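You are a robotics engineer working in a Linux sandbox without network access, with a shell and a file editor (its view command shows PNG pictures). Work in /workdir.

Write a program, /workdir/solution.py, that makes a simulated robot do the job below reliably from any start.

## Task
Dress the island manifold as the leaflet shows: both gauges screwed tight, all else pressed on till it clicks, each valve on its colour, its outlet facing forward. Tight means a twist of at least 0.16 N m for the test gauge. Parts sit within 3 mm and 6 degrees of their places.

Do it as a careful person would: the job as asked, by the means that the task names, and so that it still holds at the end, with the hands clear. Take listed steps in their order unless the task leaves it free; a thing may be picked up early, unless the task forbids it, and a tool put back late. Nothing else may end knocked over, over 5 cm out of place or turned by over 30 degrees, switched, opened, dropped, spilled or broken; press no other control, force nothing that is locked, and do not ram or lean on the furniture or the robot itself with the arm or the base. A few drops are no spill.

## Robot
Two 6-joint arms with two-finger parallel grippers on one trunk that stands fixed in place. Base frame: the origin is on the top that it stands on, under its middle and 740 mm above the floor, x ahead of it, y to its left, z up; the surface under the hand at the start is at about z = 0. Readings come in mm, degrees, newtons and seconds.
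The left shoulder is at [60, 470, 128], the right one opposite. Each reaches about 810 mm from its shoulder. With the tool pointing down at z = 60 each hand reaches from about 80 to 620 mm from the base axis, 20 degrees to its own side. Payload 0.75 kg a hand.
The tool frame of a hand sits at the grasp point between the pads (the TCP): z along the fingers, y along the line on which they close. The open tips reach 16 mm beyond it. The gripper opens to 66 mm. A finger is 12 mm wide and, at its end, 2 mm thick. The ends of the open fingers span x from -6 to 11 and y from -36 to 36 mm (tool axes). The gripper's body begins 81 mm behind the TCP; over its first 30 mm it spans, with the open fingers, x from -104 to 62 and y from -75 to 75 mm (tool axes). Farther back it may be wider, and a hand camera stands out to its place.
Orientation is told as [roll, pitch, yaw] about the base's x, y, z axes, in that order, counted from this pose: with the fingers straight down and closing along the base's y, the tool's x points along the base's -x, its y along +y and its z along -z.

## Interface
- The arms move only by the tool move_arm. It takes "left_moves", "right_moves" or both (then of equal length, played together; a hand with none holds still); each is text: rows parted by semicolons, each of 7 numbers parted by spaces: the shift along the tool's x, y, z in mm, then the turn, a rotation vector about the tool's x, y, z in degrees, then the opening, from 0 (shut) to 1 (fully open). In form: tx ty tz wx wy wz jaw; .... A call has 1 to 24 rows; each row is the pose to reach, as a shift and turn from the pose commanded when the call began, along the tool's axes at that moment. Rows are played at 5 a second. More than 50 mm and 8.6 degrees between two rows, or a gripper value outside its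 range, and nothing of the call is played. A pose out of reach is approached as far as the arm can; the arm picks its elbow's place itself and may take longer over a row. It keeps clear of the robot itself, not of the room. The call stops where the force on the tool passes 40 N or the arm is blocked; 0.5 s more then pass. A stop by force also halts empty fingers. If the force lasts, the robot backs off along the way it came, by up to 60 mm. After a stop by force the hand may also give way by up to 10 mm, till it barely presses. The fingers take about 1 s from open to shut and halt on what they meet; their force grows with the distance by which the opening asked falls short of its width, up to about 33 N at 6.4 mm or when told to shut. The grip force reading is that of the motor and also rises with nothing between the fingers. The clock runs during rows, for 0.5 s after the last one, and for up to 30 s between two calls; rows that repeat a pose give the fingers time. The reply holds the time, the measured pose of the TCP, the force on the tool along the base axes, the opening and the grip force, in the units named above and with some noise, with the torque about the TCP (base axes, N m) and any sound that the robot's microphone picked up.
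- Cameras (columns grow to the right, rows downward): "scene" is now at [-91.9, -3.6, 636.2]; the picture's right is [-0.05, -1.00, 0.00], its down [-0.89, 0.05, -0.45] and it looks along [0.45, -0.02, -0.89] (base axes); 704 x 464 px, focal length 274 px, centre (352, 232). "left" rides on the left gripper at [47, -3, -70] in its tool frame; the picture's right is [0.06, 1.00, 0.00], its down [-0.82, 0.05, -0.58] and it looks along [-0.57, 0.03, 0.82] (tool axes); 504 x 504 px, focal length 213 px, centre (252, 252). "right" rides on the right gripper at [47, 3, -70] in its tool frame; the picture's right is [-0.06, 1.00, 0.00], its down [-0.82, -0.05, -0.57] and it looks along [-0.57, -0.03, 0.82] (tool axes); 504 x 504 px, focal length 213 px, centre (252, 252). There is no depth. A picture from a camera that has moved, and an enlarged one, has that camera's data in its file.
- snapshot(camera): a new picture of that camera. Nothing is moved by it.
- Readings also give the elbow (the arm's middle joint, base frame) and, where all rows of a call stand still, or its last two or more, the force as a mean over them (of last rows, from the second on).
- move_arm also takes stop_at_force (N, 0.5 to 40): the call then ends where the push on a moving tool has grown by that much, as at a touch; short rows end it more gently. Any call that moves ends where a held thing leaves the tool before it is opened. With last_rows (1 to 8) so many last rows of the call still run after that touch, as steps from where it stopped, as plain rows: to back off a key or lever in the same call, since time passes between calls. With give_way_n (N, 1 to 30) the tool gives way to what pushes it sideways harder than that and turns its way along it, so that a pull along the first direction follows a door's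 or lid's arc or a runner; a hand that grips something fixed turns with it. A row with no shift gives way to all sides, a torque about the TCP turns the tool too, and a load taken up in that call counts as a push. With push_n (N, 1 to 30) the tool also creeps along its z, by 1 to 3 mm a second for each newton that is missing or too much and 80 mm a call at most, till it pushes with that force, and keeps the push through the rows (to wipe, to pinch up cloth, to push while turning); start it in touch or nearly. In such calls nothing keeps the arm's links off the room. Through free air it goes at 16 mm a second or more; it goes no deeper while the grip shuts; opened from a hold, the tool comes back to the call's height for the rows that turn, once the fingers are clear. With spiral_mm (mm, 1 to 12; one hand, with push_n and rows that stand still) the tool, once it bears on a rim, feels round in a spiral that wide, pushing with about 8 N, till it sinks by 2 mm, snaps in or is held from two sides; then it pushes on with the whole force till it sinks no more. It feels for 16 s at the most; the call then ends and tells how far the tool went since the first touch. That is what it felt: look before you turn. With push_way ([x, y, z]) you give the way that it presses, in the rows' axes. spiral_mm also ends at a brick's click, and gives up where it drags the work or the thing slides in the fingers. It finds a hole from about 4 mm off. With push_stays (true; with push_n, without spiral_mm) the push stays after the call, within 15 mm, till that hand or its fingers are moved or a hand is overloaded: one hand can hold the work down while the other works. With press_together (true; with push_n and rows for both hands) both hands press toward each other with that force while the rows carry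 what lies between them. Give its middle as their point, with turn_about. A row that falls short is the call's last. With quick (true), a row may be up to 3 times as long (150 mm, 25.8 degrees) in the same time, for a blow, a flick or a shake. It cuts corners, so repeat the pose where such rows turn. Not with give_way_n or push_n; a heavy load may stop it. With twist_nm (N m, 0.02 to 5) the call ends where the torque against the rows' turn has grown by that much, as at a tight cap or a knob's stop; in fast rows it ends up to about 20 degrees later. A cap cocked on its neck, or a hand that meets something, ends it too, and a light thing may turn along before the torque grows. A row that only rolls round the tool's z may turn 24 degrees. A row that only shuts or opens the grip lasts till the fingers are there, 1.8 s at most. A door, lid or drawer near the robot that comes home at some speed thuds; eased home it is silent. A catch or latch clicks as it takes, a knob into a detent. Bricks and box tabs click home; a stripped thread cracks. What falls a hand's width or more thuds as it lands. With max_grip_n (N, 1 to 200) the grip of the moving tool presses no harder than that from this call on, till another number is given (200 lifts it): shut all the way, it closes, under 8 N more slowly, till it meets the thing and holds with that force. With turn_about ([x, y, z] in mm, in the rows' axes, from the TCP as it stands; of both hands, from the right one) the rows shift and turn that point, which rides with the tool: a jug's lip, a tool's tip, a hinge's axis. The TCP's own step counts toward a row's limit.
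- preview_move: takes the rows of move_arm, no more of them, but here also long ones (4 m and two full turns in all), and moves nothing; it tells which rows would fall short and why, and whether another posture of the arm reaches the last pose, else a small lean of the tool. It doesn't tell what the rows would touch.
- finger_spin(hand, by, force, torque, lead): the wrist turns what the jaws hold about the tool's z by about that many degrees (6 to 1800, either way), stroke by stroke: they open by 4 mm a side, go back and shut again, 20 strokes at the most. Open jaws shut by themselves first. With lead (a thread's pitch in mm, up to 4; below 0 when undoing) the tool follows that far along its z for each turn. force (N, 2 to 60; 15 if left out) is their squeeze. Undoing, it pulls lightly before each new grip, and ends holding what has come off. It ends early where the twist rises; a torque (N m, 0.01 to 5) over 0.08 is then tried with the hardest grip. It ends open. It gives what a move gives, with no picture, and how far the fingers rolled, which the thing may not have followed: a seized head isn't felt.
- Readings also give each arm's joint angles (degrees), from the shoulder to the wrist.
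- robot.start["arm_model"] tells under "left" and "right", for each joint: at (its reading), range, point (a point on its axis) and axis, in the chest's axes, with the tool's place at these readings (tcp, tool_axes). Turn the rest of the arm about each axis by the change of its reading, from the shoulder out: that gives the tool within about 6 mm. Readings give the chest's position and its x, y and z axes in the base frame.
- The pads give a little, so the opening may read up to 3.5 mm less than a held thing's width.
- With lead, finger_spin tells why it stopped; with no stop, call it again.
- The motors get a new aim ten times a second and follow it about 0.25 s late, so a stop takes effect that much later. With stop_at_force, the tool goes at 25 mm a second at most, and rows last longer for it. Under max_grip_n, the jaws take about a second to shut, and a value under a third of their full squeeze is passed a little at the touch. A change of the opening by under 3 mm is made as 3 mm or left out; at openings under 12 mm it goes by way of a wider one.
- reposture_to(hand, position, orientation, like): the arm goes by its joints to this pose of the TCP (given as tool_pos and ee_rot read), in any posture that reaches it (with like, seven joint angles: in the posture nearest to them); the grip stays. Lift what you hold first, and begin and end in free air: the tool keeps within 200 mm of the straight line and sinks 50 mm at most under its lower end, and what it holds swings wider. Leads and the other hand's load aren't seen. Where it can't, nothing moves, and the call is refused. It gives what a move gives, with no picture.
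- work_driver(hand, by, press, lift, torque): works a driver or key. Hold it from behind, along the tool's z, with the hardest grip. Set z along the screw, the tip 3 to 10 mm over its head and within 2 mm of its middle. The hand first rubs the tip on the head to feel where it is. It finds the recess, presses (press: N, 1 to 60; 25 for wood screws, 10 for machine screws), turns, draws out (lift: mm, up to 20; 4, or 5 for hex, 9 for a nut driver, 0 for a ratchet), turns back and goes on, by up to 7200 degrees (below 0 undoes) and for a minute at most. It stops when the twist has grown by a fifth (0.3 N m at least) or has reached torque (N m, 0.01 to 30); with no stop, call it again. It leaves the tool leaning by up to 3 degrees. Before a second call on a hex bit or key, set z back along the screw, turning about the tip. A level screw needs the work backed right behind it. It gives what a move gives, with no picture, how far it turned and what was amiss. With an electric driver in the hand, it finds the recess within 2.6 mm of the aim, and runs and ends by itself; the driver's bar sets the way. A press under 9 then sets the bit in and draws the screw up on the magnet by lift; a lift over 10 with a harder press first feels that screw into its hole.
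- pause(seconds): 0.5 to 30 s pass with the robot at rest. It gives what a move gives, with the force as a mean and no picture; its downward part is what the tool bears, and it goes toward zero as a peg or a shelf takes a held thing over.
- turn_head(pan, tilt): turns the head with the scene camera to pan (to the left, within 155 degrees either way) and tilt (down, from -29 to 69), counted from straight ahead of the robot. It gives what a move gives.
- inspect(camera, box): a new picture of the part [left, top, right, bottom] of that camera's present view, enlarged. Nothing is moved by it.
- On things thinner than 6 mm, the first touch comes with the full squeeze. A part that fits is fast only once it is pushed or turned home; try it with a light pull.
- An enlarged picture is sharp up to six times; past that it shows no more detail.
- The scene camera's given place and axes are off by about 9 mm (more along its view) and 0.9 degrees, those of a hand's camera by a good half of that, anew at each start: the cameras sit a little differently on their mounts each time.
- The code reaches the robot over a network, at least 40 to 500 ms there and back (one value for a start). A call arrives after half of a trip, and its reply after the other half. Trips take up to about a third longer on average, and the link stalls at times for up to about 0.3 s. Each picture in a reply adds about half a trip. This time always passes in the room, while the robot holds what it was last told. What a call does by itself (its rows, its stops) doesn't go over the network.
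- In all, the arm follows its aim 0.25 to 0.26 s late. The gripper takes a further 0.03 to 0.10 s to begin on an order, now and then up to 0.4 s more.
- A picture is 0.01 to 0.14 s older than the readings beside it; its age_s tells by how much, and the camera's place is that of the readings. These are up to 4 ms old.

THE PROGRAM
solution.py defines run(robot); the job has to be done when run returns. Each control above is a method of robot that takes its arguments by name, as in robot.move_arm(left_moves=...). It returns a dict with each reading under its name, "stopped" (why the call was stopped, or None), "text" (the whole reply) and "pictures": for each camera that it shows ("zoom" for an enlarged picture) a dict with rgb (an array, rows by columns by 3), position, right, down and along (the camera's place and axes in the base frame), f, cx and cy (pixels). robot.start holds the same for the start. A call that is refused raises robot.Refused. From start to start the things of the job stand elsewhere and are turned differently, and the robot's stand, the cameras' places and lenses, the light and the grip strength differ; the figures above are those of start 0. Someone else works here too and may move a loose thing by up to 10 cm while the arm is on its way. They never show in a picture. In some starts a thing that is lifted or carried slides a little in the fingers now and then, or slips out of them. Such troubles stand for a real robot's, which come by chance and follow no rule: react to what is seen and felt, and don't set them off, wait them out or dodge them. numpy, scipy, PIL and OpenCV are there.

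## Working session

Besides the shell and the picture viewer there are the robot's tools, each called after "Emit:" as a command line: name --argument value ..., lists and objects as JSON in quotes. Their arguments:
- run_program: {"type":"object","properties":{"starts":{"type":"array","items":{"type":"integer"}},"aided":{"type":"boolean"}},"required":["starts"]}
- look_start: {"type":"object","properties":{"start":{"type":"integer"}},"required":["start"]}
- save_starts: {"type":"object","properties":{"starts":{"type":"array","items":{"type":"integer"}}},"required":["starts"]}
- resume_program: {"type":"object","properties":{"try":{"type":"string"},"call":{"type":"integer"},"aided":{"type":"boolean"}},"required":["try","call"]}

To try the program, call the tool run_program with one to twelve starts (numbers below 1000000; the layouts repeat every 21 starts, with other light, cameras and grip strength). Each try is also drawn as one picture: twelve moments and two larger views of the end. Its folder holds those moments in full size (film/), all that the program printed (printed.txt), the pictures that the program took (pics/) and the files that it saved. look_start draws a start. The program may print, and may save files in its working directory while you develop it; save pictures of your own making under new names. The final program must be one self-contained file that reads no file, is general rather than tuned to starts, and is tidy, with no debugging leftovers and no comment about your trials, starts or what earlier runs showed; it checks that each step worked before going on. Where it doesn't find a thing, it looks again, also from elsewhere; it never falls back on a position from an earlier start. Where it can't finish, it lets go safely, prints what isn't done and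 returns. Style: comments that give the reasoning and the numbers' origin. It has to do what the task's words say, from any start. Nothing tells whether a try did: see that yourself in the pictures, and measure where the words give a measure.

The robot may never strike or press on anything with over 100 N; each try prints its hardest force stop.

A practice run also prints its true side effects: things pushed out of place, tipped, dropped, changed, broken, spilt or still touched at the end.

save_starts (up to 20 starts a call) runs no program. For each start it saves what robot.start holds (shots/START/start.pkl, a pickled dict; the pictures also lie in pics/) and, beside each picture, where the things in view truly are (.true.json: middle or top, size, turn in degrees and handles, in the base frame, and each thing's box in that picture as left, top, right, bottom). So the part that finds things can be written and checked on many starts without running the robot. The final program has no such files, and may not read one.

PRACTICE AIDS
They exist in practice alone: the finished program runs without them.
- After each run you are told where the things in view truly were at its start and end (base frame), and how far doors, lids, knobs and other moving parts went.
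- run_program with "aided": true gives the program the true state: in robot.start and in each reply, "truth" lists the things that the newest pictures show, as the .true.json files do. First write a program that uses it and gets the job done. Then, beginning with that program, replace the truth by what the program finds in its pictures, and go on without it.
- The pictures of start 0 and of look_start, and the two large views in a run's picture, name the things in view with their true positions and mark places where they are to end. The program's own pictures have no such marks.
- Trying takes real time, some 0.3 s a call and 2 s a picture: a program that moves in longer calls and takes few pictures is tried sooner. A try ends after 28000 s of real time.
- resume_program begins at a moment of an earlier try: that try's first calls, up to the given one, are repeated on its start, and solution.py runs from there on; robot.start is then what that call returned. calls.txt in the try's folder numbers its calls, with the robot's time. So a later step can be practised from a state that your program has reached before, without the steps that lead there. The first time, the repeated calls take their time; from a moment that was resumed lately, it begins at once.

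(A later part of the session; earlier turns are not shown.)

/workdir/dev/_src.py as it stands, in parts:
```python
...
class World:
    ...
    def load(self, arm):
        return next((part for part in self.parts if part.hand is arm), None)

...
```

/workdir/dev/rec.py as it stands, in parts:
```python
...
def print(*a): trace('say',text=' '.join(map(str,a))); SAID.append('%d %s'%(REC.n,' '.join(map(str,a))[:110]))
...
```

```bash
cd /workdir/dev; python3 - <<'EOF'
import pickle,numpy as np,collections
np.set_printoptions(precision=2,floatmode='fixed',sign=' ',suppress=True,linewidth=150)
o=pickle.load(open(f'/workdir/runs/023_start5/out.pkl','rb'))
for n,e,p,f,t,tt in o: print('%5.1f %6s'%(tt,n),e,p.round(1),f,t)
L=pickle.load(open(f'/workdir/runs/023_start5/log.pkl','rb'))
print(L[20]['text'])
EOF
```

```text
  5.6      D [ 0.06  0.40  0.05 -0.09 -0.05  0.05] [366.50 -84.40 157.00] [ 2.70  4.50  4.40] [-0.32  0.16 -0.02]
  6.8  pause [ 0.06  0.42 -0.01 -0.09 -0.00  0.06] [366.50 -84.50 156.80] [ 2.60  4.90  4.20] [-0.28  0.14 -0.03]
  7.9  pause [ 0.02  0.41 -0.05  0.01  0.02 -0.00] [366.40 -84.50 156.50] [ 2.30  3.00  4.10] [-0.28  0.13  0.01]
  9.1  pause [ 0.03  0.36 -0.01 -0.02 -0.07  0.01] [366.30 -84.60 156.30] [ 2.30  4.10  3.10] [-0.27  0.07  0.02]
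 10.2  pause [ 0.03  0.38 -0.07 -0.02 -0.02  0.02] [366.30 -84.70 156.10] [ 1.30  2.50  3.50] [-0.24  0.08  0.00]
 11.4  pause [ 0.02  0.39 -0.13 -0.02  0.02  0.01] [366.20 -84.70 155.90] [ 1.70  1.80  2.90] [-0.24  0.06  0.03]
 12.6  pause [ 0.02  0.39 -0.15 -0.02  0.04  0.01] [366.20 -84.70 155.80] [-0.10  0.20  2.20] [-0.23  0.08  0.02]
 13.7  pause [ 0.05  0.37 -0.16 -0.03  0.07  0.03] [366.40 -84.80 155.60] [ 0.40  0.90  1.50] [-0.22  0.08  0.00]
 14.9  pause [ 0.06  0.39 -0.21 -0.03  0.10  0.04] [366.40 -84.90 155.50] [ 1.40  1.20  2.20] [-0.25  0.08  0.04]
 16.0  pause [ 0.07  0.31 -0.12 -0.06 -0.01  0.06] [366.40 -84.90 155.30] [ 0.50  1.10  1.80] [-0.19  0.08 -0.04]
 17.2  pause [ 0.07  0.31 -0.14 -0.06  0.01  0.06] [366.40 -84.90 155.20] [ 0.00  1.50  1.60] [-0.24  0.07  0.00]
 18.4  pause [ 0.07  0.31 -0.15 -0.06  0.03  0.06] [366.40 -84.90 155.10] [ 0.40 -0.30  2.00] [-0.19  0.09 -0.02]
 19.5  pause [ 0.06  0.29 -0.13 -0.06  0.02  0.05] [366.40 -84.80 155.10] [-0.40  1.10  1.20] [-0.20  0.06 -0.01]
 20.4   same [ 0.06  0.29 -0.14 -0.06  0.04  0.05] [366.40 -84.80 155.00] [ 0.20  0.50  0.60] [-0.17  0.06 -0.03]
 21.2   same [ 0.07  0.31 -0.19 -0.06  0.06  0.06] [366.40 -84.90 154.90] [-0.20 -0.50  1.40] [-0.14  0.05 -0.02]
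 22.1   same [ 0.07  0.31 -0.20 -0.06  0.08  0.06] [366.40 -84.90 154.80] [ 0.00  0.40  2.20] [-0.18  0.04 -0.07]
 23.0   same [ 0.07  0.31 -0.20 -0.06  0.08  0.06] [366.40 -84.90 154.80] [ 0.40 -0.30  1.70] [-0.19  0.06  0.01]
 23.9   same [ 0.07  0.30 -0.22 -0.06  0.10  0.06] [366.40 -84.90 154.70] [-0.40  0.40  0.90] [-0.15  0.05  0.00]
 24.7   same [ 0.07  0.30 -0.24 -0.06  0.12  0.06] [366.40 -84.90 154.60] [ 0.70 -0.90  1.50] [-0.18  0.04 -0.01]
 25.6   same [ 0.07  0.30 -0.24 -0.06  0.12  0.06] [366.40 -84.90 154.60] [ 0.20  0.30  0.90] [-0.14  0.05 -0.02]
 26.5   same [ 0.06  0.31 -0.29 -0.06  0.16  0.05] [366.30 -84.90 154.40] [-0.90 -0.40  1.40] [-0.15  0.00  0.02]
 27.3   same [ 0.06  0.31 -0.29 -0.06  0.16  0.05] [366.30 -84.90 154.40] [-0.90 -0.60  1.70] [-0.15  0.03 -0.02]
 28.2   same [ 0.06  0.31 -0.31 -0.06  0.18  0.05] [366.30 -84.90 154.30] [ 0.60 -0.20  1.70] [-0.13  0.02 -0.04]
 29.1   same [ 0.06  0.31 -0.31 -0.06  0.18  0.05] [366.30 -84.90 154.30] [ 0.10 -0.80  0.80] [-0.16  0.06 -0.03]
 29.9   same [ 0.06  0.31 -0.33 -0.06  0.20  0.05] [366.30 -84.90 154.20] [-0.20 -0.60  0.60] [-0.10  0.06 -0.03]
 30.8    mid [ 0.26 -0.28 -0.70 -0.30  0.25  0.29] [366.00 -85.20 154.30] [-2.00 -2.80 -5.10] [ 0.19 -0.31  0.03]
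 31.7   same [ 0.25 -0.20 -0.77 -0.27  0.34  0.28] [366.00 -85.20 154.60] [-1.00 -3.10 -5.20] [ 0.18 -0.28  0.01]
 32.6   same [ 0.24 -0.22 -0.70 -0.27  0.29  0.27] [366.00 -85.10 154.80] [-1.40 -1.80 -3.70] [ 0.18 -0.27 -0.02]
 33.4   same [ 0.27 -0.22 -0.62 -0.36  0.25  0.30] [366.00 -84.90 155.20] [-2.00 -1.90 -5.40] [ 0.16 -0.26  0.00]
 34.3   same [ 0.27 -0.24 -0.56 -0.36  0.20  0.31] [366.10 -84.90 155.40] [-0.90 -2.00 -3.70] [ 0.11 -0.27  0.03]
 35.2   same [ 0.25 -0.18 -0.62 -0.33  0.30  0.29] [366.10 -84.80 155.60] [-1.40 -1.50 -4.40] [ 0.12 -0.24  0.03]
 36.0   same [ 0.26 -0.19 -0.58 -0.33  0.27  0.30] [366.20 -84.80 155.70] [-0.20  0.00 -2.80] [ 0.12 -0.20  0.02]
 36.9   same [ 0.26 -0.20 -0.52 -0.33  0.22  0.29] [366.20 -84.70 155.90] [-0.90 -0.60 -3.80] [ 0.11 -0.23 -0.01]
 37.8   same [ 0.26 -0.20 -0.49 -0.33  0.19  0.29] [366.20 -84.70 156.10] [-1.30  0.00 -3.30] [ 0.12 -0.21  0.02]
 43.4 pause5 [ 0.27 -0.09 -0.46 -0.40  0.17  0.31] [366.10 -84.60 157.20] [ 0.60 -0.30 -0.40] [ 0.07 -0.14  0.02]
 49.1 pause5 [ 0.24 -0.08 -0.37 -0.37  0.17  0.28] [366.20 -84.30 157.80] [ 0.50 -0.40 -0.80] [ 0.05 -0.12 -0.02]
 54.8 pause5 [ 0.23 -0.09 -0.26 -0.37  0.06  0.28] [366.20 -84.20 158.30] [-0.30  0.90 -0.70] [ 0.03 -0.12 -0.02]
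 60.4 pause5 [ 0.22 -0.06 -0.27 -0.37  0.04  0.26] [366.00 -84.20 158.50] [ 1.00  1.30 -0.50] [ 0.01 -0.05  0.02]
time: 24.7
left_tool_pos: [410.2, 384.1, 249.6]
left_ee_rot: [0.3, 0.7, -0.1]
left_force: [0.8, 0.0, 0.0]
left_mean force: [0.28, 0.25, -0.07]
left_wrist_torque: [-0.04, 0.02, 0.0]
left_finger_gap: 66.0
left_gripper_force: 0.0
left_joint angles: [13.8, 0.9, 0.0, 84.8, -0.1, 95.1, 13.7]
left_elbow: [122.8, 455.0, 427.0]
right_tool_pos: [366.4, -84.9, 154.6]
right_ee_rot: [1.0, -2.6, 33.6]
right_force: [0.7, -0.9, 1.5]
right_mean force: [-0.1, 0.21, 1.26]
right_wrist_torque: [-0.18, 0.04, -0.01]
right_finger_gap: 66.0
right_gripper_force: 0.0
right_joint angles: [51.4, 25.5, 0.0, 68.1, 0.2, 83.6, 17.7]
right_elbow: [174.1, -326.9, 373.1]
right joints allow a turn about the tool's z of: [150.0, -190.0]
chest position: [0.1, 0.0, 127.9]
chest axes: [[1.0, 0.0, 0.0], [0.0, 1.0, 0.0], [0.0, 0.0, 1.0]]
head pan, tilt: [-0.2, 66.0]
```

```bash
cd /workdir/dev; python3 ana.py 021_start3 | cut -c1-170 | awk '{k=$2 $3 $4 $5 $6; if(k!=p) print; p=k}' | head -70; echo; python3 ana.py 021_start5 | cut -c1-170 | head -90
```

```text
46   81 take gauge [350, -481, 25] ('right', 53) | calls 10 pics 3 sim 39 cpu 2
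56  120 set_down gauge [349, -482, 25]  | calls 8 pics 1 sim 17 cpu 3
64  137 take gauge [91, -75, 25] ('left', 10) | calls 11 pics 3 sim 23 cpu 1
75  160 fit_part gauge [91, -76, 25]  | calls 39 pics 8 sim 80 cpu 8
114  241 take gauge [361, -211, 25] ('right', 53) | calls 12 pics 3 sim 23 cpu 2
126  264 set_down gauge [361, -211, 25]  | calls 1 pics 0 sim 5 cpu 1
127 SAY front gauge: the right arm was stopped: stopped in row 2 (right hand): the held thing left the tool; the commanded pose is now the measured one | calls 54 pics 29
181  362 take gauge [696, 185, 20] ('left', 62) | calls 60 pics 30 sim 114 cpu 9
241  476 take gauge [668, 181, 20] ('left', 62) | calls 58 pics 29 sim 110 cpu 8
299  585 take gauge [672, 179, 20] ('left', 63) | calls 74 pics 36 sim 144 cpu 8
373  729 take gauge [588, -521, 20] ('right', 52) | calls 55 pics 29 sim 100 cpu 8
428  829 take gauge [589, -510, 20] ('right', 52) | calls 52 pics 28 sim 93 cpu 6
480  922 take gauge [588, -510, 20] ('right', 52) | calls 2 pics 1 sim 3 cpu 0
482  925 take gauge [587, -515, 20] ('right', 52) | calls 54 pics 29 sim 97 cpu 7
536 1022 take gauge [705, 187, 20] ('left', 62) | calls 61 pics 30 sim 116 cpu 16
597 1138 take yellow valve [518, 229, 12] ('left', 89) | calls 14 pics 3 sim 33 cpu 2
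611 1172 set_down yellow valve [516, 231, 12]  | calls 8 pics 1 sim 19 cpu 3
619 1190 take gauge [605, 173, 20] ('left', 126) | calls 57 pics 29 sim 109 cpu 10
676 1299 take gauge [677, 182, 20] ('left', 62) | calls 59 pics 29 sim 111 cpu 6
735 1410 take gauge [703, 187, 20] ('left', 62) | calls 59 pics 29 sim 111 cpu 8
794 1521 take gauge [697, 184, 20] ('left', 63) | calls 59 pics 29 sim 114 cpu 9
853 1635 take gauge [689, 182, 20] ('left', 62) | calls 59 pics 29 sim 112 cpu 9
912 1747 take gauge [674, 179, 20] ('left', 65) | calls 59 pics 29 sim 111 cpu 7
971 1858 take gauge [676, 182, 20] ('left', 61) | calls 59 pics 29 sim 110 cpu 7
1030 1968 take gauge [684, 178, 20] ('left', 63) | calls 59 pics 29 sim 111 cpu 8
1089 2079 take gauge [662, 176, 20] ('left', 73) | calls 59 pics 29 sim 113 cpu 7
1148 2192 take gauge [682, 182, 20] ('left', 62) | calls 59 pics 29 sim 112 cpu 7
1207 2304 take gauge [697, 182, 20] ('left', 63) | calls 84 pics 40 sim 162 cpu 11
1291 SAY front gauge: no gauge is in sight | calls 60 pics 29
1351 2580 take gauge [697, 181, 20] ('left', 64) | calls 59 pics 29 sim 110 cpu 7
1410 2690 take gauge [684, 182, 20] ('left', 62) | calls 59 pics 29 sim 111 cpu 7
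1469 2800 take gauge [683, 176, 20] ('left', 64) | calls 59 pics 29 sim 113 cpu 8
1528 2913 take gauge [676, 177, 20] ('left', 70) | calls 59 pics 29 sim 113 cpu 8
1587 3027 take gauge [674, 176, 20] ('left', 63) | calls 59 pics 29 sim 113 cpu 8
1646 3140 take gauge [701, 180, 20] ('left', 64) | calls 59 pics 29 sim 111 cpu 7
1705 3250 take red pipe [421, 387, 61] ('left', 7) | calls 2 pics 1 sim 4 cpu 0
1707 3254 take red pipe [419, 389, 61] ('left', 7) | calls 2 pics 1 sim 2 cpu 0
1709 3256 take red pipe [419, 389, 61] ('left', 7) | calls 10 pics 8 sim 7 cpu 1
1719 3262 take red pipe [433, 396, 61] ('left', 7) | calls 3 pics 2 sim 8 cpu 0
1722 3270 take red pipe [420, 389, 61] ('left', 7) | calls 2 pics 1 sim 3 cpu 0
1724 3273 take red pipe [419, 389, 61] ('left', 7) | calls 2 pics 1 sim 2 cpu 0
1726 3275 take red pipe [419, 389, 61] ('left', 7) | calls 2 pics 1 sim 2 cpu 0
1728 3277 take red pipe [419, 389, 61] ('left', 7) | calls 2 pics 1 sim 2 cpu 0
1730 3280 take red pipe [419, 389, 61] ('left', 7) | calls 2 pics 1 sim 2 cpu 0
1732 3282 take red pipe [419, 389, 61] ('left', 7) | calls 2 pics 1 sim 2 cpu 0
1734 3284 take red pipe [419, 389, 61] ('left', 7) | calls 2 pics 1 sim 2 cpu 0
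1736 3286 take red pipe [419, 389, 61] ('left', 7) | calls 2 pics 1 sim 2 cpu 0
1738 3288 take red pipe [419, 389, 61] ('left', 7) | calls 2 pics 1 sim 2 cpu 0
1740 3291 take red pipe [419, 389, 61] ('left', 7) | calls 2 pics 1 sim 2 cpu 0
1742 3293 take red pipe [419, 389, 61] ('left', 7) | calls 2 pics 1 sim 2 cpu 0
1744 3295 take red pipe [419, 389, 61] ('left', 7) | calls 2 pics 1 sim 2 cpu 0
1746 3297 take red pipe [419, 389, 61] ('left', 7) | calls 2 pics 1 sim 2 cpu 0
1748 3300 take red pipe [419, 389, 61] ('left', 7) | calls 9 pics 3 sim 13 cpu 0
1757 3312 fit_part red pipe [419, 389, 61]  | calls 54 pics 14 sim 84 cpu 7
1811 3396 take blue pipe [425, 330, 61] ('left', 7) | calls 11 pics 8 sim 11 cpu 1
1822 3407 take blue pipe [425, 330, 61] ('left', 7) | calls 2 pics 1 sim 8 cpu 0
1824 3415 take blue pipe [425, 333, 61] ('left', 7) | calls 10 pics 8 sim 10 cpu 1
1834 3426 take blue pipe [425, 330, 61] ('left', 7) | calls 2 pics 1 sim 8 cpu 0
1836 3433 take blue pipe [425, 333, 61] ('left', 7) | calls 2 pics 1 sim 2 cpu 0
1838 3436 take blue pipe [425, 333, 61] ('left', 7) | calls 10 pics 8 sim 10 cpu 1
1848 3446 take blue pipe [425, 330, 61] ('left', 7) | calls 10 pics 8 sim 13 cpu 1
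1858 3459 take blue pipe [425, 330, 61] ('left', 7) | calls 2 pics 1 sim 8 cpu 0
1860 3467 take blue pipe [425, 333, 61] ('left', 7) | calls 10 pics 8 sim 10 cpu 1
1870 3478 take blue pipe [425, 330, 61] ('left', 7) | calls 10 pics 8 sim 13 cpu 1
1880 3491 take blue pipe [425, 330, 61] ('left', 7) | calls 10 pics 8 sim 13 cpu 1
1890 3504 take blue pipe [425, 330, 61] ('left', 7) | calls 10 pics 8 sim 13 cpu 1
1900 3517 take blue pipe [425, 330, 61] ('left', 7) | calls 10 pics 8 sim 13 cpu 1
1910 3530 take blue pipe [425, 330, 61] ('left', 7) | calls 10 pics 8 sim 13 cpu 1
1920 3543 take blue pipe [425, 330, 61] ('left', 7) | calls 2 pics 1 sim 8 cpu 0
1922 3551 take blue pipe [425, 333, 61] ('left', 7) | calls 2 pics 1 sim 6 cpu 0

46   74 take gauge [186, 50, 25] ('left', 8) | calls 11 pics 3 sim 36 cpu 1
57  111 fit_part gauge [186, 51, 25]  | calls 104 pics 26 sim 174 cpu 22
161  285 take gauge [239, -450, 25] ('right', 59) | calls 12 pics 3 sim 20 cpu 3
173  306 set_down gauge [239, -450, 25]  | calls 10 pics 1 sim 19 cpu 1
183  325 take gauge [90, -99, 25] ('left', 13) | calls 5 pics 1 sim 8 cpu 0
188  333 take gauge [87, -97, 25] ('left', 12) | calls 2 pics 1 sim 2 cpu 0
190  335 take gauge [87, -97, 25] ('left', 12) | calls 2 pics 1 sim 2 cpu 0
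192  336 take gauge [87, -97, 25] ('left', 12) | calls 2 pics 1 sim 3 cpu 0
194  339 take gauge [87, -97, 25] ('left', 12) | calls 2 pics 1 sim 3 cpu 0
196  342 take gauge [87, -97, 25] ('left', 12) | calls 2 pics 1 sim 2 cpu 0
198  344 take gauge [87, -97, 25] ('left', 12) | calls 2 pics 1 sim 3 cpu 0
200  347 take gauge [86, -97, 25] ('left', 12) | calls 2 pics 1 sim 3 cpu 0
202  350 take gauge [87, -97, 25] ('left', 12) | calls 2 pics 1 sim 3 cpu 0
204  353 take gauge [86, -97, 25] ('left', 12) | calls 2 pics 1 sim 3 cpu 0
206  355 take gauge [87, -97, 25] ('left', 12) | calls 2 pics 1 sim 2 cpu 0
208  357 take gauge [87, -97, 25] ('left', 12) | calls 2 pics 1 sim 3 cpu 0
210  360 take gauge [87, -97, 25] ('left', 12) | calls 2 pics 1 sim 3 cpu 0
212  363 take gauge [87, -97, 25] ('left', 12) | calls 2 pics 1 sim 3 cpu 0
214  366 take gauge [87, -97, 25] ('left', 12) | calls 2 pics 1 sim 3 cpu 0
216  369 take gauge [87, -97, 25] ('left', 12) | calls 2 pics 1 sim 3 cpu 0
218  372 take gauge [87, -97, 25] ('left', 12) | calls 2 pics 1 sim 3 cpu 0
220  375 take gauge [87, -97, 25] ('left', 12) | calls 2 pics 1 sim 2 cpu 0
222  377 take gauge [87, -97, 25] ('left', 12) | calls 2 pics 1 sim 2 cpu 0
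224  378 take gauge [87, -97, 25] ('left', 12) | calls 2 pics 1 sim 2 cpu 0
226  380 take gauge [87, -97, 25] ('left', 12) | calls 2 pics 1 sim 3 cpu 0
228  383 take gauge [86, -97, 25] ('left', 12) | calls 2 pics 1 sim 3 cpu 0
230  386 take gauge [86, -97, 25] ('left', 12) | calls 2 pics 1 sim 3 cpu 0
232  389 take gauge [87, -97, 25] ('left', 12) | calls 2 pics 1 sim 3 cpu 0
234  392 take gauge [86, -97, 25] ('left', 12) | calls 2 pics 1 sim 3 cpu 0
236  395 take gauge [86, -97, 25] ('left', 12) | calls 2 pics 1 sim 3 cpu 0
238  397 take gauge [87, -97, 25] ('left', 12) | calls 2 pics 1 sim 3 cpu 0
240  400 take gauge [86, -97, 25] ('left', 12) | calls 2 pics 1 sim 2 cpu 0
242  402 take red pipe [406, 288, 61] ('left', 8) | calls 11 pics 8 sim 9 cpu 1
253  411 take red pipe [406, 288, 61] ('left', 7) | calls 10 pics 8 sim 10 cpu 1
263  421 take red pipe [406, 288, 61] ('left', 7) | calls 10 pics 8 sim 10 cpu 1
273  431 take red pipe [406, 288, 61] ('left', 7) | calls 10 pics 8 sim 11 cpu 1
283  442 take red pipe [406, 288, 61] ('left', 7) | calls 10 pics 8 sim 10 cpu 1
293  452 take red pipe [406, 288, 61] ('left', 7) | calls 10 pics 8 sim 10 cpu 1
303  462 take red pipe [406, 288, 61] ('left', 7) | calls 10 pics 8 sim 10 cpu 1
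313  472 take red pipe [406, 288, 61] ('left', 7) | calls 12 pics 3 sim 20 cpu 0
325  492 fit_part red pipe [406, 288, 61]  | calls 48 pics 14 sim 62 cpu 6
373  555 take blue pipe [394, 233, 61] ('left', 8) | calls 13 pics 3 sim 20 cpu 0
386  574 fit_part blue pipe [395, 233, 61]  | calls 35 pics 12 sim 43 cpu 6
421  617 take cap [157, -41, 16] ('right', 12) | calls 2 pics 1 sim 6 cpu 1
423  623 take cap [157, -41, 16] ('right', 12) | calls 2 pics 1 sim 2 cpu 1
425  626 take cap [157, -41, 16] ('right', 12) | calls 2 pics 1 sim 2 cpu 1
427  628 take cap [157, -41, 16] ('right', 12) | calls 2 pics 1 sim 7 cpu 1
429  634 take cap [157, -41, 16] ('right', 12) | calls 12 pics 3 sim 20 cpu 0
441  655 fit_part cap [156, -41, 16]  | calls 79 pics 24 sim 110 cpu 16
520  765 take arrester [91, -336, 12] ('right', 44) | calls 8 pics 1 sim 18 cpu 1
528  783 take arrester [92, -337, 12] ('right', 44) | calls 8 pics 1 sim 15 cpu 1
536  798 take arrester [520, 351, 12] ('left', 49) | calls 10 pics 1 sim 18 cpu 1
546  816 take arrester [91, -337, 12] ('right', 49) | calls 7 pics 1 sim 14 cpu 1
553  830 take arrester [521, 352, 12] ('left', 50) | calls 10 pics 3 sim 17 cpu 1
563  847 hand_over arrester [521, 350, 12] ('right', 42) | calls 1 pics 0 sim 4 cpu 1
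564 SAY back arrester: the left arm was stopped: stopped in row 3 (left hand): the held thing left the tool; the commanded pose is now the measured one | calls 2 pics 1
566  853 take arrester [575, 402, 12] ('left', 50) | calls 13 pics 3 sim 18 cpu 1
579  871 hand_over arrester [575, 402, 12] ('right', 42) | calls 22 pics 4 sim 36 cpu 2
601  907 fit_part arrester [575, 402, 12]  | calls 51 pics 14 sim 74 cpu 7
652  981 take arrester [92, -337, 12] ('right', 52) | calls 12 pics 3 sim 18 cpu 1
664  999 hand_over arrester [92, -338, 12] ('left', 38) | calls 23 pics 4 sim 43 cpu 1
687 1042 fit_part arrester [92, -338, 12]  | calls 40 pics 12 sim 56 cpu 7
727 1098 finish arrester [275, 32, 113]  | calls 19 pics 4 sim 25 cpu 3
746 1123 take red valve [333, 416, 12] ('left', 49) | calls 11 pics 3 sim 18 cpu 1
757 1141 hand_over red valve [332, 417, 12] ('right', 45) | calls 23 pics 4 sim 38 cpu 1
780 1179 fit_part red valve [332, 417, 12]  | calls 24 pics 8 sim 34 cpu 8
804 1213 take yellow valve [176, 232, 12] ('left', 48) | calls 12 pics 3 sim 20 cpu 1
816 1234 hand_over yellow valve [177, 233, 12] ('right', 44) | calls 25 pics 4 sim 44 cpu 2
841 1278 fit_part yellow valve [177, 233, 12]  | calls 22 pics 8 sim 32 cpu 7
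863 1310 take blue valve [188, 467, 12] ('left', 53) | calls 5 pics 1 sim 10 cpu 1
868 1319 take blue valve [189, 467, 12] ('left', 55) | calls 7 pics 1 sim 14 cpu 1
875 1333 take blue valve [188, 467, 12] ('left', 57) | calls 10 pics 3 sim 16 cpu 1
885 1348 hand_over blue valve [189, 468, 12] ('right', 44) | calls 24 pics 4 sim 51 cpu 2
909 1399 fit_part blue valve [189, 468, 12]  | calls 51 pics 14 sim 76 cpu 11
960 1475 take green valve [71, 259, 12] ('left', 50) | calls 10 pics 3 sim 17 cpu 1
970 1492 hand_over green valve [72, 260, 12] ('right', 46) | calls 23 pics 4 sim 39 cpu 1
993 1531 fit_part green valve [72, 260, 12]  | calls 100 pics 32 sim 146 cpu 25
1093 1676 take white valve [96, 91, 12] ('left', 48) | calls 9 pics 3 sim 17 cpu 1
1102 SAY front white valve: the white valve is not in the fingers | calls 2 pics 1
1104 1696 take white valve [122, 110, 12] ('left', 48) | calls 11 pics 3 sim 15 cpu 1
1115 1711 hand_over white valve [122, 109, 12] ('right', 44) | calls 23 pics 4 sim 42 cpu 1
1138 1753 fit_part white valve [122, 109, 12]  | calls 51 pics 14 sim 73 cpu 11
1189 1826 take red handwheel [325, -274, 10] ('right', 13) | calls 12 pics 3 sim 18 cpu 0
1201 1844 fit_part red handwheel [325, -274, 10]  | calls 52 pics 14 sim 74 cpu 8
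1253 1918 take red handwheel [199, -135, 10] ('right', 18) | calls 13 pics 3 sim 22 cpu 1
1266 1939 fit_part red handwheel [199, -136, 10]  | calls 52 pics 14 sim 72 cpu 10
1318 2012 take blue handwheel [425, -428, 10] ('right', 11) | calls 13 pics 3 sim 23 cpu 0
1331 2034 fit_part blue handwheel [426, -427, 10]  | calls 49 pics 14 sim 69 cpu 9
1380 2103 take blue handwheel [258, -269, 10] ('right', 11) | calls 9 pics 3 sim 12 cpu 0
1389 2115 fit_part blue handwheel [258, -269, 10]  | calls 38 pics 12 sim 53 cpu 8
```

```bash
cd /workdir/dev; python3 - <<'EOF'
from ana import *
L,T=load('021_start5')
print([ (k,type(v)) for k,v in L[100].items()][:30])
for n0,n1 in((520,553),(863,875),(687,746)):
    for e in L[n0:n1]:
        if e.get('stopped'): print(e['n'],e['stack'][-3:],e['stopped'][:100])
EOF
python3 ana.py 021_start5 520 553 | cut -c1-200; python3 ana.py 021_start5 718 746 | grep -v sight | cut -c1-200;  python3 ana.py 021_start5 863 876 | cut -c1-200; python3 ana.py 021_start0 1454 1461 | cut -c1-200; for s in 0 3 5; do python3 ana.py 021_start$s 0 9999 | grep "seated" | grep -v "gauge"| cut -c1-110; done
```

```text
[('stopped', <class 'NoneType'>), ('text', <class 'str'>), ('time', <class 'float'>), ('left_tool_pos', <class 'list'>), ('left_ee_rot', <class 'list'>), ('left_force', <class 'list'>), ('left_wrist_torque', <class 'list'>), ('left_finger_gap', <class 'float'>), ('left_gripper_force', <class 'float'>), ('left_joint angles', <class 'list'>), ('left_elbow', <class 'list'>), ('right_tool_pos', <class 'list'>), ('right_ee_rot', <class 'list'>), ('right_force', <class 'list'>), ('right_wrist_torque', <class 'list'>), ('right_finger_gap', <class 'float'>), ('right_gripper_force', <class 'float'>), ('right_joint angles', <class 'list'>), ('right_elbow',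 <class 'list'>), ("left joints allow a turn about the tool's z of", <class 'list'>), ('chest position', <class 'list'>), ('chest axes', <class 'list'>), ('head pan, tilt', <class 'list'>), ('truth', <class 'list'>), ('pics', <class 'dict'>), ('n', <class 'int'>), ('name', <class 'str'>), ('args', <class 'dict'>), ('tag', <class 'str'>), ('stack', <class 'list'>)]
520 sight near=[0.63, 272.0] far=[0.81, 594.0] pose=[317.2, 7.2, 0.7] far_pose=[317.0, 7.3, -0.2] doubt=[0.2, 0.1, 0.6, 0.2, 0.2, 0.1]
520 seated kind=cap share=0.85 count=116 miss=[-0.2, 0.4, -0.5, 0.0, -0.3, -1.8] doubt=[0.3, 0.2, 0.2, 0.5, 0.8, 4.4]
520 do what=take kind=arrester place=[90.9, -336.3, 12.5]
523 locate kind=arrester ev=0.77 shows=2078.27 share=0.89 count=191 pose=[49.5, -317.6, 14.1] before=[48.7, -316.9, 14.1]
527 reached miss=[-0.6, 1.7, -21.9, -0.1, 0.1, 0.1] force=[2.9, -0.5, 4.9]
528 do what=take kind=arrester place=[91.8, -336.7, 12.5]
531 locate kind=arrester ev=0.54 shows=1591.18 share=0.7 count=82 pose=[48.4, -317.5, 14.1] before=[49.5, -317.6, 14.1]
535 reached miss=[-0.3, -1.0, -20.7, -0.1, -0.0, 0.3] force=[1.7, -0.4, 4.2]
536 do what=take kind=arrester place=[519.5, 351.4, 12.5]
539 locate kind=arrester ev=0.69 shows=2273.11 share=0.88 count=229 pose=[533.5, 396.9, 14.1] before=[533.0, 395.9, 14.1]
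545 reached miss=[-1.1, -1.2, -4.3, 0.3, -0.1, -0.3] force=[2.9, -0.5, 4.2]
546 do what=take kind=arrester place=[90.7, -336.8, 12.5]
549 locate kind=arrester ev=0.89 shows=2110.74 share=0.85 count=171 pose=[49.6, -317.8, 14.1] before=[48.4, -317.5, 14.1]
552 reached miss=[0.5, 1.3, -30.0, 0.2, -0.1, 0.4] force=[1.8, -0.7, 4.6]
553 do what=take kind=arrester place=[521.5, 352.1, 12.5]
718 press push=18 miss=[0.4, 2.3, -0.2] force=[3.8, -5.3, 18.8] heard= stopped=None
719 press push=22 miss=[0.4, 2.3, -0.2] force=[4.5, -6.8, 18.9] heard= stopped=None
720 press push=26 miss=[0.4, 2.4, -0.3] force=[1.7, -1.9, 19.2] heard= stopped=None
721 press push=30 miss=[0.2, 2.4, -0.4] force=[0.8, 0.4, 18.7] heard= stopped=None
722 press push=34 miss=[-0.1, 2.5, -0.6] force=[-1.3, 3.1, 20.7] heard= stopped=None
727 seated kind=arrester share=0.84 count=267 miss=[-0.7, 0.1, 0.2, -0.1, 0.6, 0.1] doubt=[0.2, 0.1, 0.2, 0.2, 0.1, 8.0]
727 do what=finish kind=arrester place=[274.8, 32.4, 112.7]
736 press push=6 miss=[-0.0, -0.1, 2.3] force=[1.3, -1.4, 9.4] heard= stopped=None
737 press push=10 miss=[-0.0, -0.3, 2.2] force=[-3.5, 6.2, 10.4] heard= stopped=None
738 press push=14 miss=[-0.2, -0.4, 2.2] force=[1.1, -1.1, 17.1] heard= stopped=None
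739 press push=18 miss=[-0.4, -0.3, 2.1] force=[-0.7, 1.7, 18.7] heard= stopped=None
740 press push=22 miss=[-0.2, -0.1, 2.1] force=[3.4, -4.4, 24.1] heard= stopped=None
741 press push=26 miss=[-0.4, 0.0, 2.0] force=[0.9, -2.2, 25.2] heard= stopped=None
742 press push=30 miss=[-0.4, 0.4, 1.0] force=[2.4, -4.3, 27.8] heard=heard: snap stopped=None
746 seated kind=arrester share=0.88 count=253 miss=[-0.3, 0.0, -0.5, -0.1, 0.8, 2.1] doubt=[0.2, 0.1, 0.3, 0.1, 0.1, 3.7]
746 do what=take kind=red valve place=[332.9, 415.8, 12.5]
863 sight near=[0.66, 389.0] far=[0.81, 552.0] pose=[317.2, 7.3, 1.4] far_pose=[316.9, 7.3, -0.2] doubt=[0.2, 0.1, 0.4, 0.1, 0.2, 0.1]
863 seated kind=yellow valve share=0.75 count=240 miss=[0.1, 0.4, 0.2, 0.7, -0.3, 0.1] doubt=[0.2, 0.1, 0.2, 0.2, 0.3, 0.3]
863 do what=take kind=blue valve place=[187.9, 467.0, 12.5]
865 locate kind=blue valve ev=0.81 shows=1643.18 share=0.82 count=214 pose=[212.8, 488.6, 14.1] before=[211.9, 487.8, 14.1]
867 reached miss=[0.7, -0.6, -23.8, -0.2, 0.1, -0.0] force=[1.4, 0.6, 5.2]
868 do what=take kind=blue valve place=[189.1, 467.3, 12.5]
871 locate kind=blue valve ev=0.68 shows=1448.59 share=0.85 count=164 pose=[212.0, 488.5, 14.1] before=[212.8, 488.6, 14.1]
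874 reached miss=[1.3, 1.4, -18.5, 0.2, -0.3, -0.3] force=[0.9, -0.4, 4.5]
875 do what=take kind=blue valve place=[188.1, 467.5, 12.5]
1454 sight near=[0.92, 691.0] far=[0.87, 864.0] pose=[318.4, 12.7, -0.3] far_pose=[318.1, 12.9, 0.6] doubt=[0.1, 0.1, 0.2, 0.1, 0.1, 0.0]
1454 seated kind=green valve share=0.79 count=219 miss=[0.1, 0.2, -0.3, 1.3, 0.3, -5.2] doubt=[0.3, 0.2, 0.4, 0.2, 0.3, 0.4]
1454 do what=take kind=white valve place=[447.8, 147.8, 12.5]
1456 locate kind=white valve ev=0.8 shows=1664.8 share=0.59 count=138 pose=[417.0, 141.1, 14.1] before=[416.8, 140.7, 14.1]
1459 reached miss=[-2.0, 1.4, -3.8, -0.2, 0.3, 0.3] force=[10.7, -7.3, 0.5]
1460 do what=take kind=white valve place=[448.0, 148.3, 12.5]
841 seated kind=cap share=0.87 count=143 miss=[-0.1, 0.3, -0.6, -0.3, -0.1, -1.9] doubt=[0.2, 0.1, 0.2, 0.5, 0
979 seated kind=arrester share=0.93 count=171 miss=[-0.0, 0.1, -0.4, -0.1, 1.1, -8.0] doubt=[0.5, 0.2, 0.4, 0.
1035 seated kind=arrester share=0.89 count=192 miss=[-0.3, 0.0, -0.8, 0.1, 0.5, 0.1] doubt=[0.3, 0.2, 0.4, 0.2
1137 seated kind=red valve share=0.76 count=81 miss=[0.2, -0.1, -2.5, -0.7, -0.1, -0.9] doubt=[0.3, 0.4, 1.3, 
1293 seated kind=yellow valve share=0.8 count=259 miss=[0.7, 0.2, 0.7, 0.8, -0.7, 0.3] doubt=[0.2, 0.1, 0.2, 0
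1373 seated kind=blue valve share=0.79 count=82 miss=[0.7, -0.5, -1.8, -0.6, -0.4, 1.1] doubt=[0.3, 0.3, 1.2, 
1454 seated kind=green valve share=0.79 count=219 miss=[0.1, 0.2, -0.3, 1.3, 0.3, -5.2] doubt=[0.3, 0.2, 0.4, 
1531 seated kind=white valve share=0.84 count=250 miss=[-1.0, 0.4, -1.6, 0.8, 1.0, 1.5] doubt=[0.3, 0.2, 0.4, 
1573 seated kind=red handwheel share=0.84 count=142 miss=[-0.2, -0.0, -0.2, -0.3, -0.4, -1.2] doubt=[0.3, 0.2,
1644 seated kind=red handwheel share=0.8 count=185 miss=[-0.5, 0.4, -1.5, -0.5, 1.6, 2.8] doubt=[0.2, 0.2, 0.1
1708 seated kind=blue handwheel share=0.96 count=222 miss=[-0.2, -0.3, -1.0, -0.7, 0.7, 1.1] doubt=[0.2, 0.2, 
1809 seated kind=blue handwheel share=0.97 count=234 miss=[0.2, -0.7, -0.5, -0.7, 0.7, 1.4] doubt=[0.2, 0.2, 0
1851 seated kind=blue handwheel share=0.91 count=219 miss=[0.1, -0.4, -0.6, 0.3, 0.4, -0.5] doubt=[0.2, 0.2, 0
1811 seated kind=red pipe share=0.79 count=130 miss=[0.1, 0.1, -1.0, 0.1, -0.3, 1.6] doubt=[0.8, 0.3, 0.2, 0.2
2025 seated kind=blue pipe share=0.91 count=135 miss=[-0.1, 0.2, -0.7, 0.2, 0.1, 1.9] doubt=[0.8, 0.4, 0.2, 0.
2079 seated kind=cap share=0.85 count=148 miss=[-1.1, 0.6, -1.6, 0.1, 0.6, 1.2] doubt=[0.2, 0.1, 0.2, 0.5, 0.7
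2136 seated kind=arrester share=0.85 count=385 miss=[-0.9, -0.0, -1.4, -0.1, 0.5, -2.9] doubt=[0.1, 0.1, 0.1, 
2229 seated kind=arrester share=0.92 count=193 miss=[-1.0, -0.1, -0.5, -0.1, 0.6, -2.5] doubt=[0.2, 0.1, 0.3, 
2250 seated kind=arrester share=0.89 count=248 miss=[-0.3, 0.0, -0.5, -0.0, 0.8, 1.6] doubt=[0.2, 0.1, 0.3, 0.
2413 seated kind=red valve share=0.72 count=68 miss=[-0.4, 0.3, -0.3, 0.4, -0.2, -1.3] doubt=[0.3, 0.4, 1.0, 0
2533 seated kind=yellow valve share=0.44 count=95 miss=[0.8, -0.1, 5.3, 0.4, 1.4, 0.0] doubt=[0.3, 0.3, 0.3, 0
2554 seated kind=yellow valve share=0.71 count=223 miss=[-0.2, 0.4, -0.2, 1.4, 0.6, -1.0] doubt=[0.3, 0.2, 0.2
2618 seated kind=blue valve share=0.68 count=98 miss=[0.7, -0.5, -0.3, -1.4, 0.1, -0.3] doubt=[0.3, 0.3, 0.4, 
2672 seated kind=green valve share=0.77 count=202 miss=[0.2, 0.0, 0.4, -1.1, 0.5, -0.8] doubt=[0.2, 0.2, 0.2, 
2745 seated kind=white valve share=0.73 count=219 miss=[-0.6, 0.3, -1.3, -0.5, 0.2, -0.1] doubt=[0.2, 0.2, 0.3
2810 seated kind=red handwheel share=0.83 count=156 miss=[-0.0, -0.1, 1.4, -1.0, 0.3, 2.2] doubt=[0.2, 0.2, 0.
2830 seated kind=red handwheel share=0.91 count=231 miss=[-0.5, -0.1, -0.2, -1.0, 1.2, 1.4] doubt=[0.2, 0.2, 0
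2850 seated kind=red handwheel share=0.92 count=228 miss=[-0.4, 0.1, -0.2, -1.0, 1.2, 1.3] doubt=[0.2, 0.2, 0.
2870 seated kind=red handwheel share=0.92 count=231 miss=[0.3, 0.6, 0.1, -1.6, 1.5, 0.0] doubt=[0.2, 0.2, 0.2,
2890 seated kind=red handwheel share=0.93 count=232 miss=[0.2, 0.6, 0.0, -1.9, 1.6, 0.4] doubt=[0.2, 0.2, 0.2,
2910 seated kind=red handwheel share=0.91 count=222 miss=[0.2, 0.7, 0.1, -1.9, 1.6, 0.3] doubt=[0.2, 0.2, 0.2,
2930 seated kind=red handwheel share=0.94 count=234 miss=[0.3, 0.7, 0.2, -1.5, 1.6, 0.3] doubt=[0.2, 0.2, 0.2,
2950 seated kind=red handwheel share=0.86 count=223 miss=[0.0, 0.4, 0.2, -1.2, 1.3, 0.3] doubt=[0.2, 0.2, 0.2,
2970 seated kind=red handwheel share=0.89 count=223 miss=[-0.2, -0.1, 0.3, -1.1, 1.3, 1.5] doubt=[0.2, 0.2, 0.
2990 seated kind=red handwheel share=0.93 count=229 miss=[-0.5, 0.3, 0.0, -1.3, 1.4, 0.5] doubt=[0.2, 0.2, 0.2
3010 seated kind=red handwheel share=0.95 count=242 miss=[-0.5, -0.4, 0.1, -0.6, 0.9, 0.3] doubt=[0.2, 0.2, 0.
3028 seated kind=red handwheel share=0.92 count=233 miss=[-0.2, 0.2, 0.1, -1.3, 1.2, 0.9] doubt=[0.2, 0.2, 0.2
3048 seated kind=red handwheel share=0.94 count=240 miss=[0.0, 0.3, 0.2, -1.0, 1.2, 0.2] doubt=[0.2, 0.2, 0.2,
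3066 seated kind=red handwheel share=0.92 count=229 miss=[0.0, 0.5, 0.1, -1.2, 1.0, 1.4] doubt=[0.2, 0.2, 0.2,
3086 seated kind=red handwheel share=0.89 count=225 miss=[-0.4, 0.1, 0.2, -1.3, 0.8, 0.4] doubt=[0.2, 0.2, 0.2
3106 seated kind=red handwheel share=0.9 count=225 miss=[0.0, 0.6, 0.0, -1.3, 1.3, 1.0] doubt=[0.2, 0.2, 0.2, 
3125 seated kind=red handwheel share=0.91 count=233 miss=[-0.0, 0.1, 0.3, -1.3, 1.4, 0.5] doubt=[0.2, 0.2, 0.2
3145 seated kind=red handwheel share=0.93 count=235 miss=[0.3, 0.8, 0.1, -1.8, 1.6, 0.5] doubt=[0.2, 0.2, 0.2,
3165 seated kind=red handwheel share=0.94 count=234 miss=[0.3, 0.8, 0.3, -1.8, 1.5, 0.1] doubt=[0.2, 0.2, 0.2,
3185 seated kind=red handwheel share=0.94 count=238 miss=[0.5, 0.7, 0.5, -1.9, 1.2, 1.5] doubt=[0.2, 0.2, 0.2,
3205 seated kind=red handwheel share=0.93 count=232 miss=[-0.1, 0.7, 0.4, -1.6, 1.2, 1.3] doubt=[0.2, 0.2, 0.2
3224 seated kind=red handwheel share=0.94 count=238 miss=[-0.5, 0.5, 0.0, -1.8, 1.0, 2.0] doubt=[0.2, 0.2, 0.2
3244 seated kind=red handwheel share=0.92 count=234 miss=[-0.3, 0.2, 0.2, -1.7, 1.3, 1.5] doubt=[0.2, 0.2, 0.2
3264 seated kind=red handwheel share=0.94 count=240 miss=[-0.0, -0.3, 0.1, -1.0, 1.2, 1.2] doubt=[0.2, 0.2, 0.
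3284 seated kind=red handwheel share=0.93 count=236 miss=[-0.4, -0.1, 0.2, -1.2, 1.0, 2.5] doubt=[0.2, 0.2, 0.
3304 seated kind=red handwheel share=0.93 count=241 miss=[-0.5, -0.7, -0.0, -0.7, 0.6, 2.2] doubt=[0.2, 0.2, 0
3324 seated kind=red handwheel share=0.91 count=231 miss=[-0.1, 0.3, 0.5, -1.4, 1.2, -0.0] doubt=[0.2, 0.2, 0.
3344 seated kind=red handwheel share=0.93 count=239 miss=[-0.6, -0.4, -0.0, -0.4, 0.7, 0.9] doubt=[0.2, 0.2, 0
3363 seated kind=red handwheel share=0.93 count=235 miss=[-0.4, 0.0, 0.2, -1.3, 1.0, -1.0] doubt=[0.2, 0.2, 0.
3454 seated kind=red handwheel share=0.78 count=135 miss=[0.3, -0.5, 1.4, -1.2, -0.3, 4.2] doubt=[0.3, 0.2, 0.
3517 seated kind=blue handwheel share=0.93 count=218 miss=[0.1, -0.1, -0.7, 0.3, 0.8, 1.1] doubt=[0.2, 0.2, 0.
3561 seated kind=blue handwheel share=0.74 count=119 miss=[0.6, -1.7, -0.5, 1.0, -0.2, 1.8] doubt=[0.3, 0.3, 0
3611 seated kind=blue handwheel share=0.96 count=238 miss=[-0.3, -0.3, -1.1, -0.7, 0.5, 1.2] doubt=[0.2, 0.2, 
373 seated kind=red pipe share=0.71 count=105 miss=[-0.1, 0.3, -1.1, 0.2, -0.2, 1.4] doubt=[0.9, 0.4, 0.3, 0.2
421 seated kind=blue pipe share=0.81 count=141 miss=[0.2, 0.3, -1.5, 0.2, -0.2, 2.3] doubt=[0.8, 0.4, 0.3, 0.2
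520 seated kind=cap share=0.85 count=116 miss=[-0.2, 0.4, -0.5, 0.0, -0.3, -1.8] doubt=[0.3, 0.2, 0.2, 0.5, 0.
652 seated kind=arrester share=0.88 count=382 miss=[-0.9, -0.0, -1.3, -0.0, 0.6, 2.8] doubt=[0.1, 0.1, 0.1, 0.
727 seated kind=arrester share=0.84 count=267 miss=[-0.7, 0.1, 0.2, -0.1, 0.6, 0.1] doubt=[0.2, 0.1, 0.2, 0.2,
746 seated kind=arrester share=0.88 count=253 miss=[-0.3, 0.0, -0.5, -0.1, 0.8, 2.1] doubt=[0.2, 0.1, 0.3, 0.1
804 seated kind=red valve share=0.72 count=73 miss=[0.2, 0.0, -3.9, 0.4, 0.4, -1.4] doubt=[0.3, 0.3, 1.3, 0.5,
863 seated kind=yellow valve share=0.75 count=240 miss=[0.1, 0.4, 0.2, 0.7, -0.3, 0.1] doubt=[0.2, 0.1, 0.2, 0
960 seated kind=blue valve share=0.63 count=146 miss=[-0.2, 0.3, -0.6, -0.2, 0.8, 0.2] doubt=[0.3, 0.2, 0.3, 0
1093 seated kind=green valve share=0.73 count=140 miss=[0.3, 0.3, 0.2, -0.2, 0.2, 0.9] doubt=[0.3, 0.2, 0.3, 0
1189 seated kind=white valve share=0.75 count=175 miss=[-0.4, 0.2, -1.0, 0.5, 0.9, 0.1] doubt=[0.2, 0.2, 0.2, 
1253 seated kind=red handwheel share=0.81 count=143 miss=[0.3, 0.6, 0.3, -1.3, 1.2, -1.9] doubt=[0.3, 0.3, 0.2
1318 seated kind=red handwheel share=0.92 count=135 miss=[-0.5, 0.7, -2.3, 0.9, -1.1, -0.0] doubt=[0.3, 0.3, 0
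1380 seated kind=blue handwheel share=0.78 count=184 miss=[0.0, -0.2, -0.4, -0.4, 1.1, -3.1] doubt=[0.2, 0.2, 
1427 seated kind=blue handwheel share=0.97 count=232 miss=[-0.6, -0.1, -1.4, -0.3, 1.1, 3.3] doubt=[0.2, 0.2, 
1490 seated kind=blue handwheel share=0.96 count=182 miss=[-0.0, -0.3, -1.0, -0.2, 0.6, -1.5] doubt=[0.2, 0.3,
```

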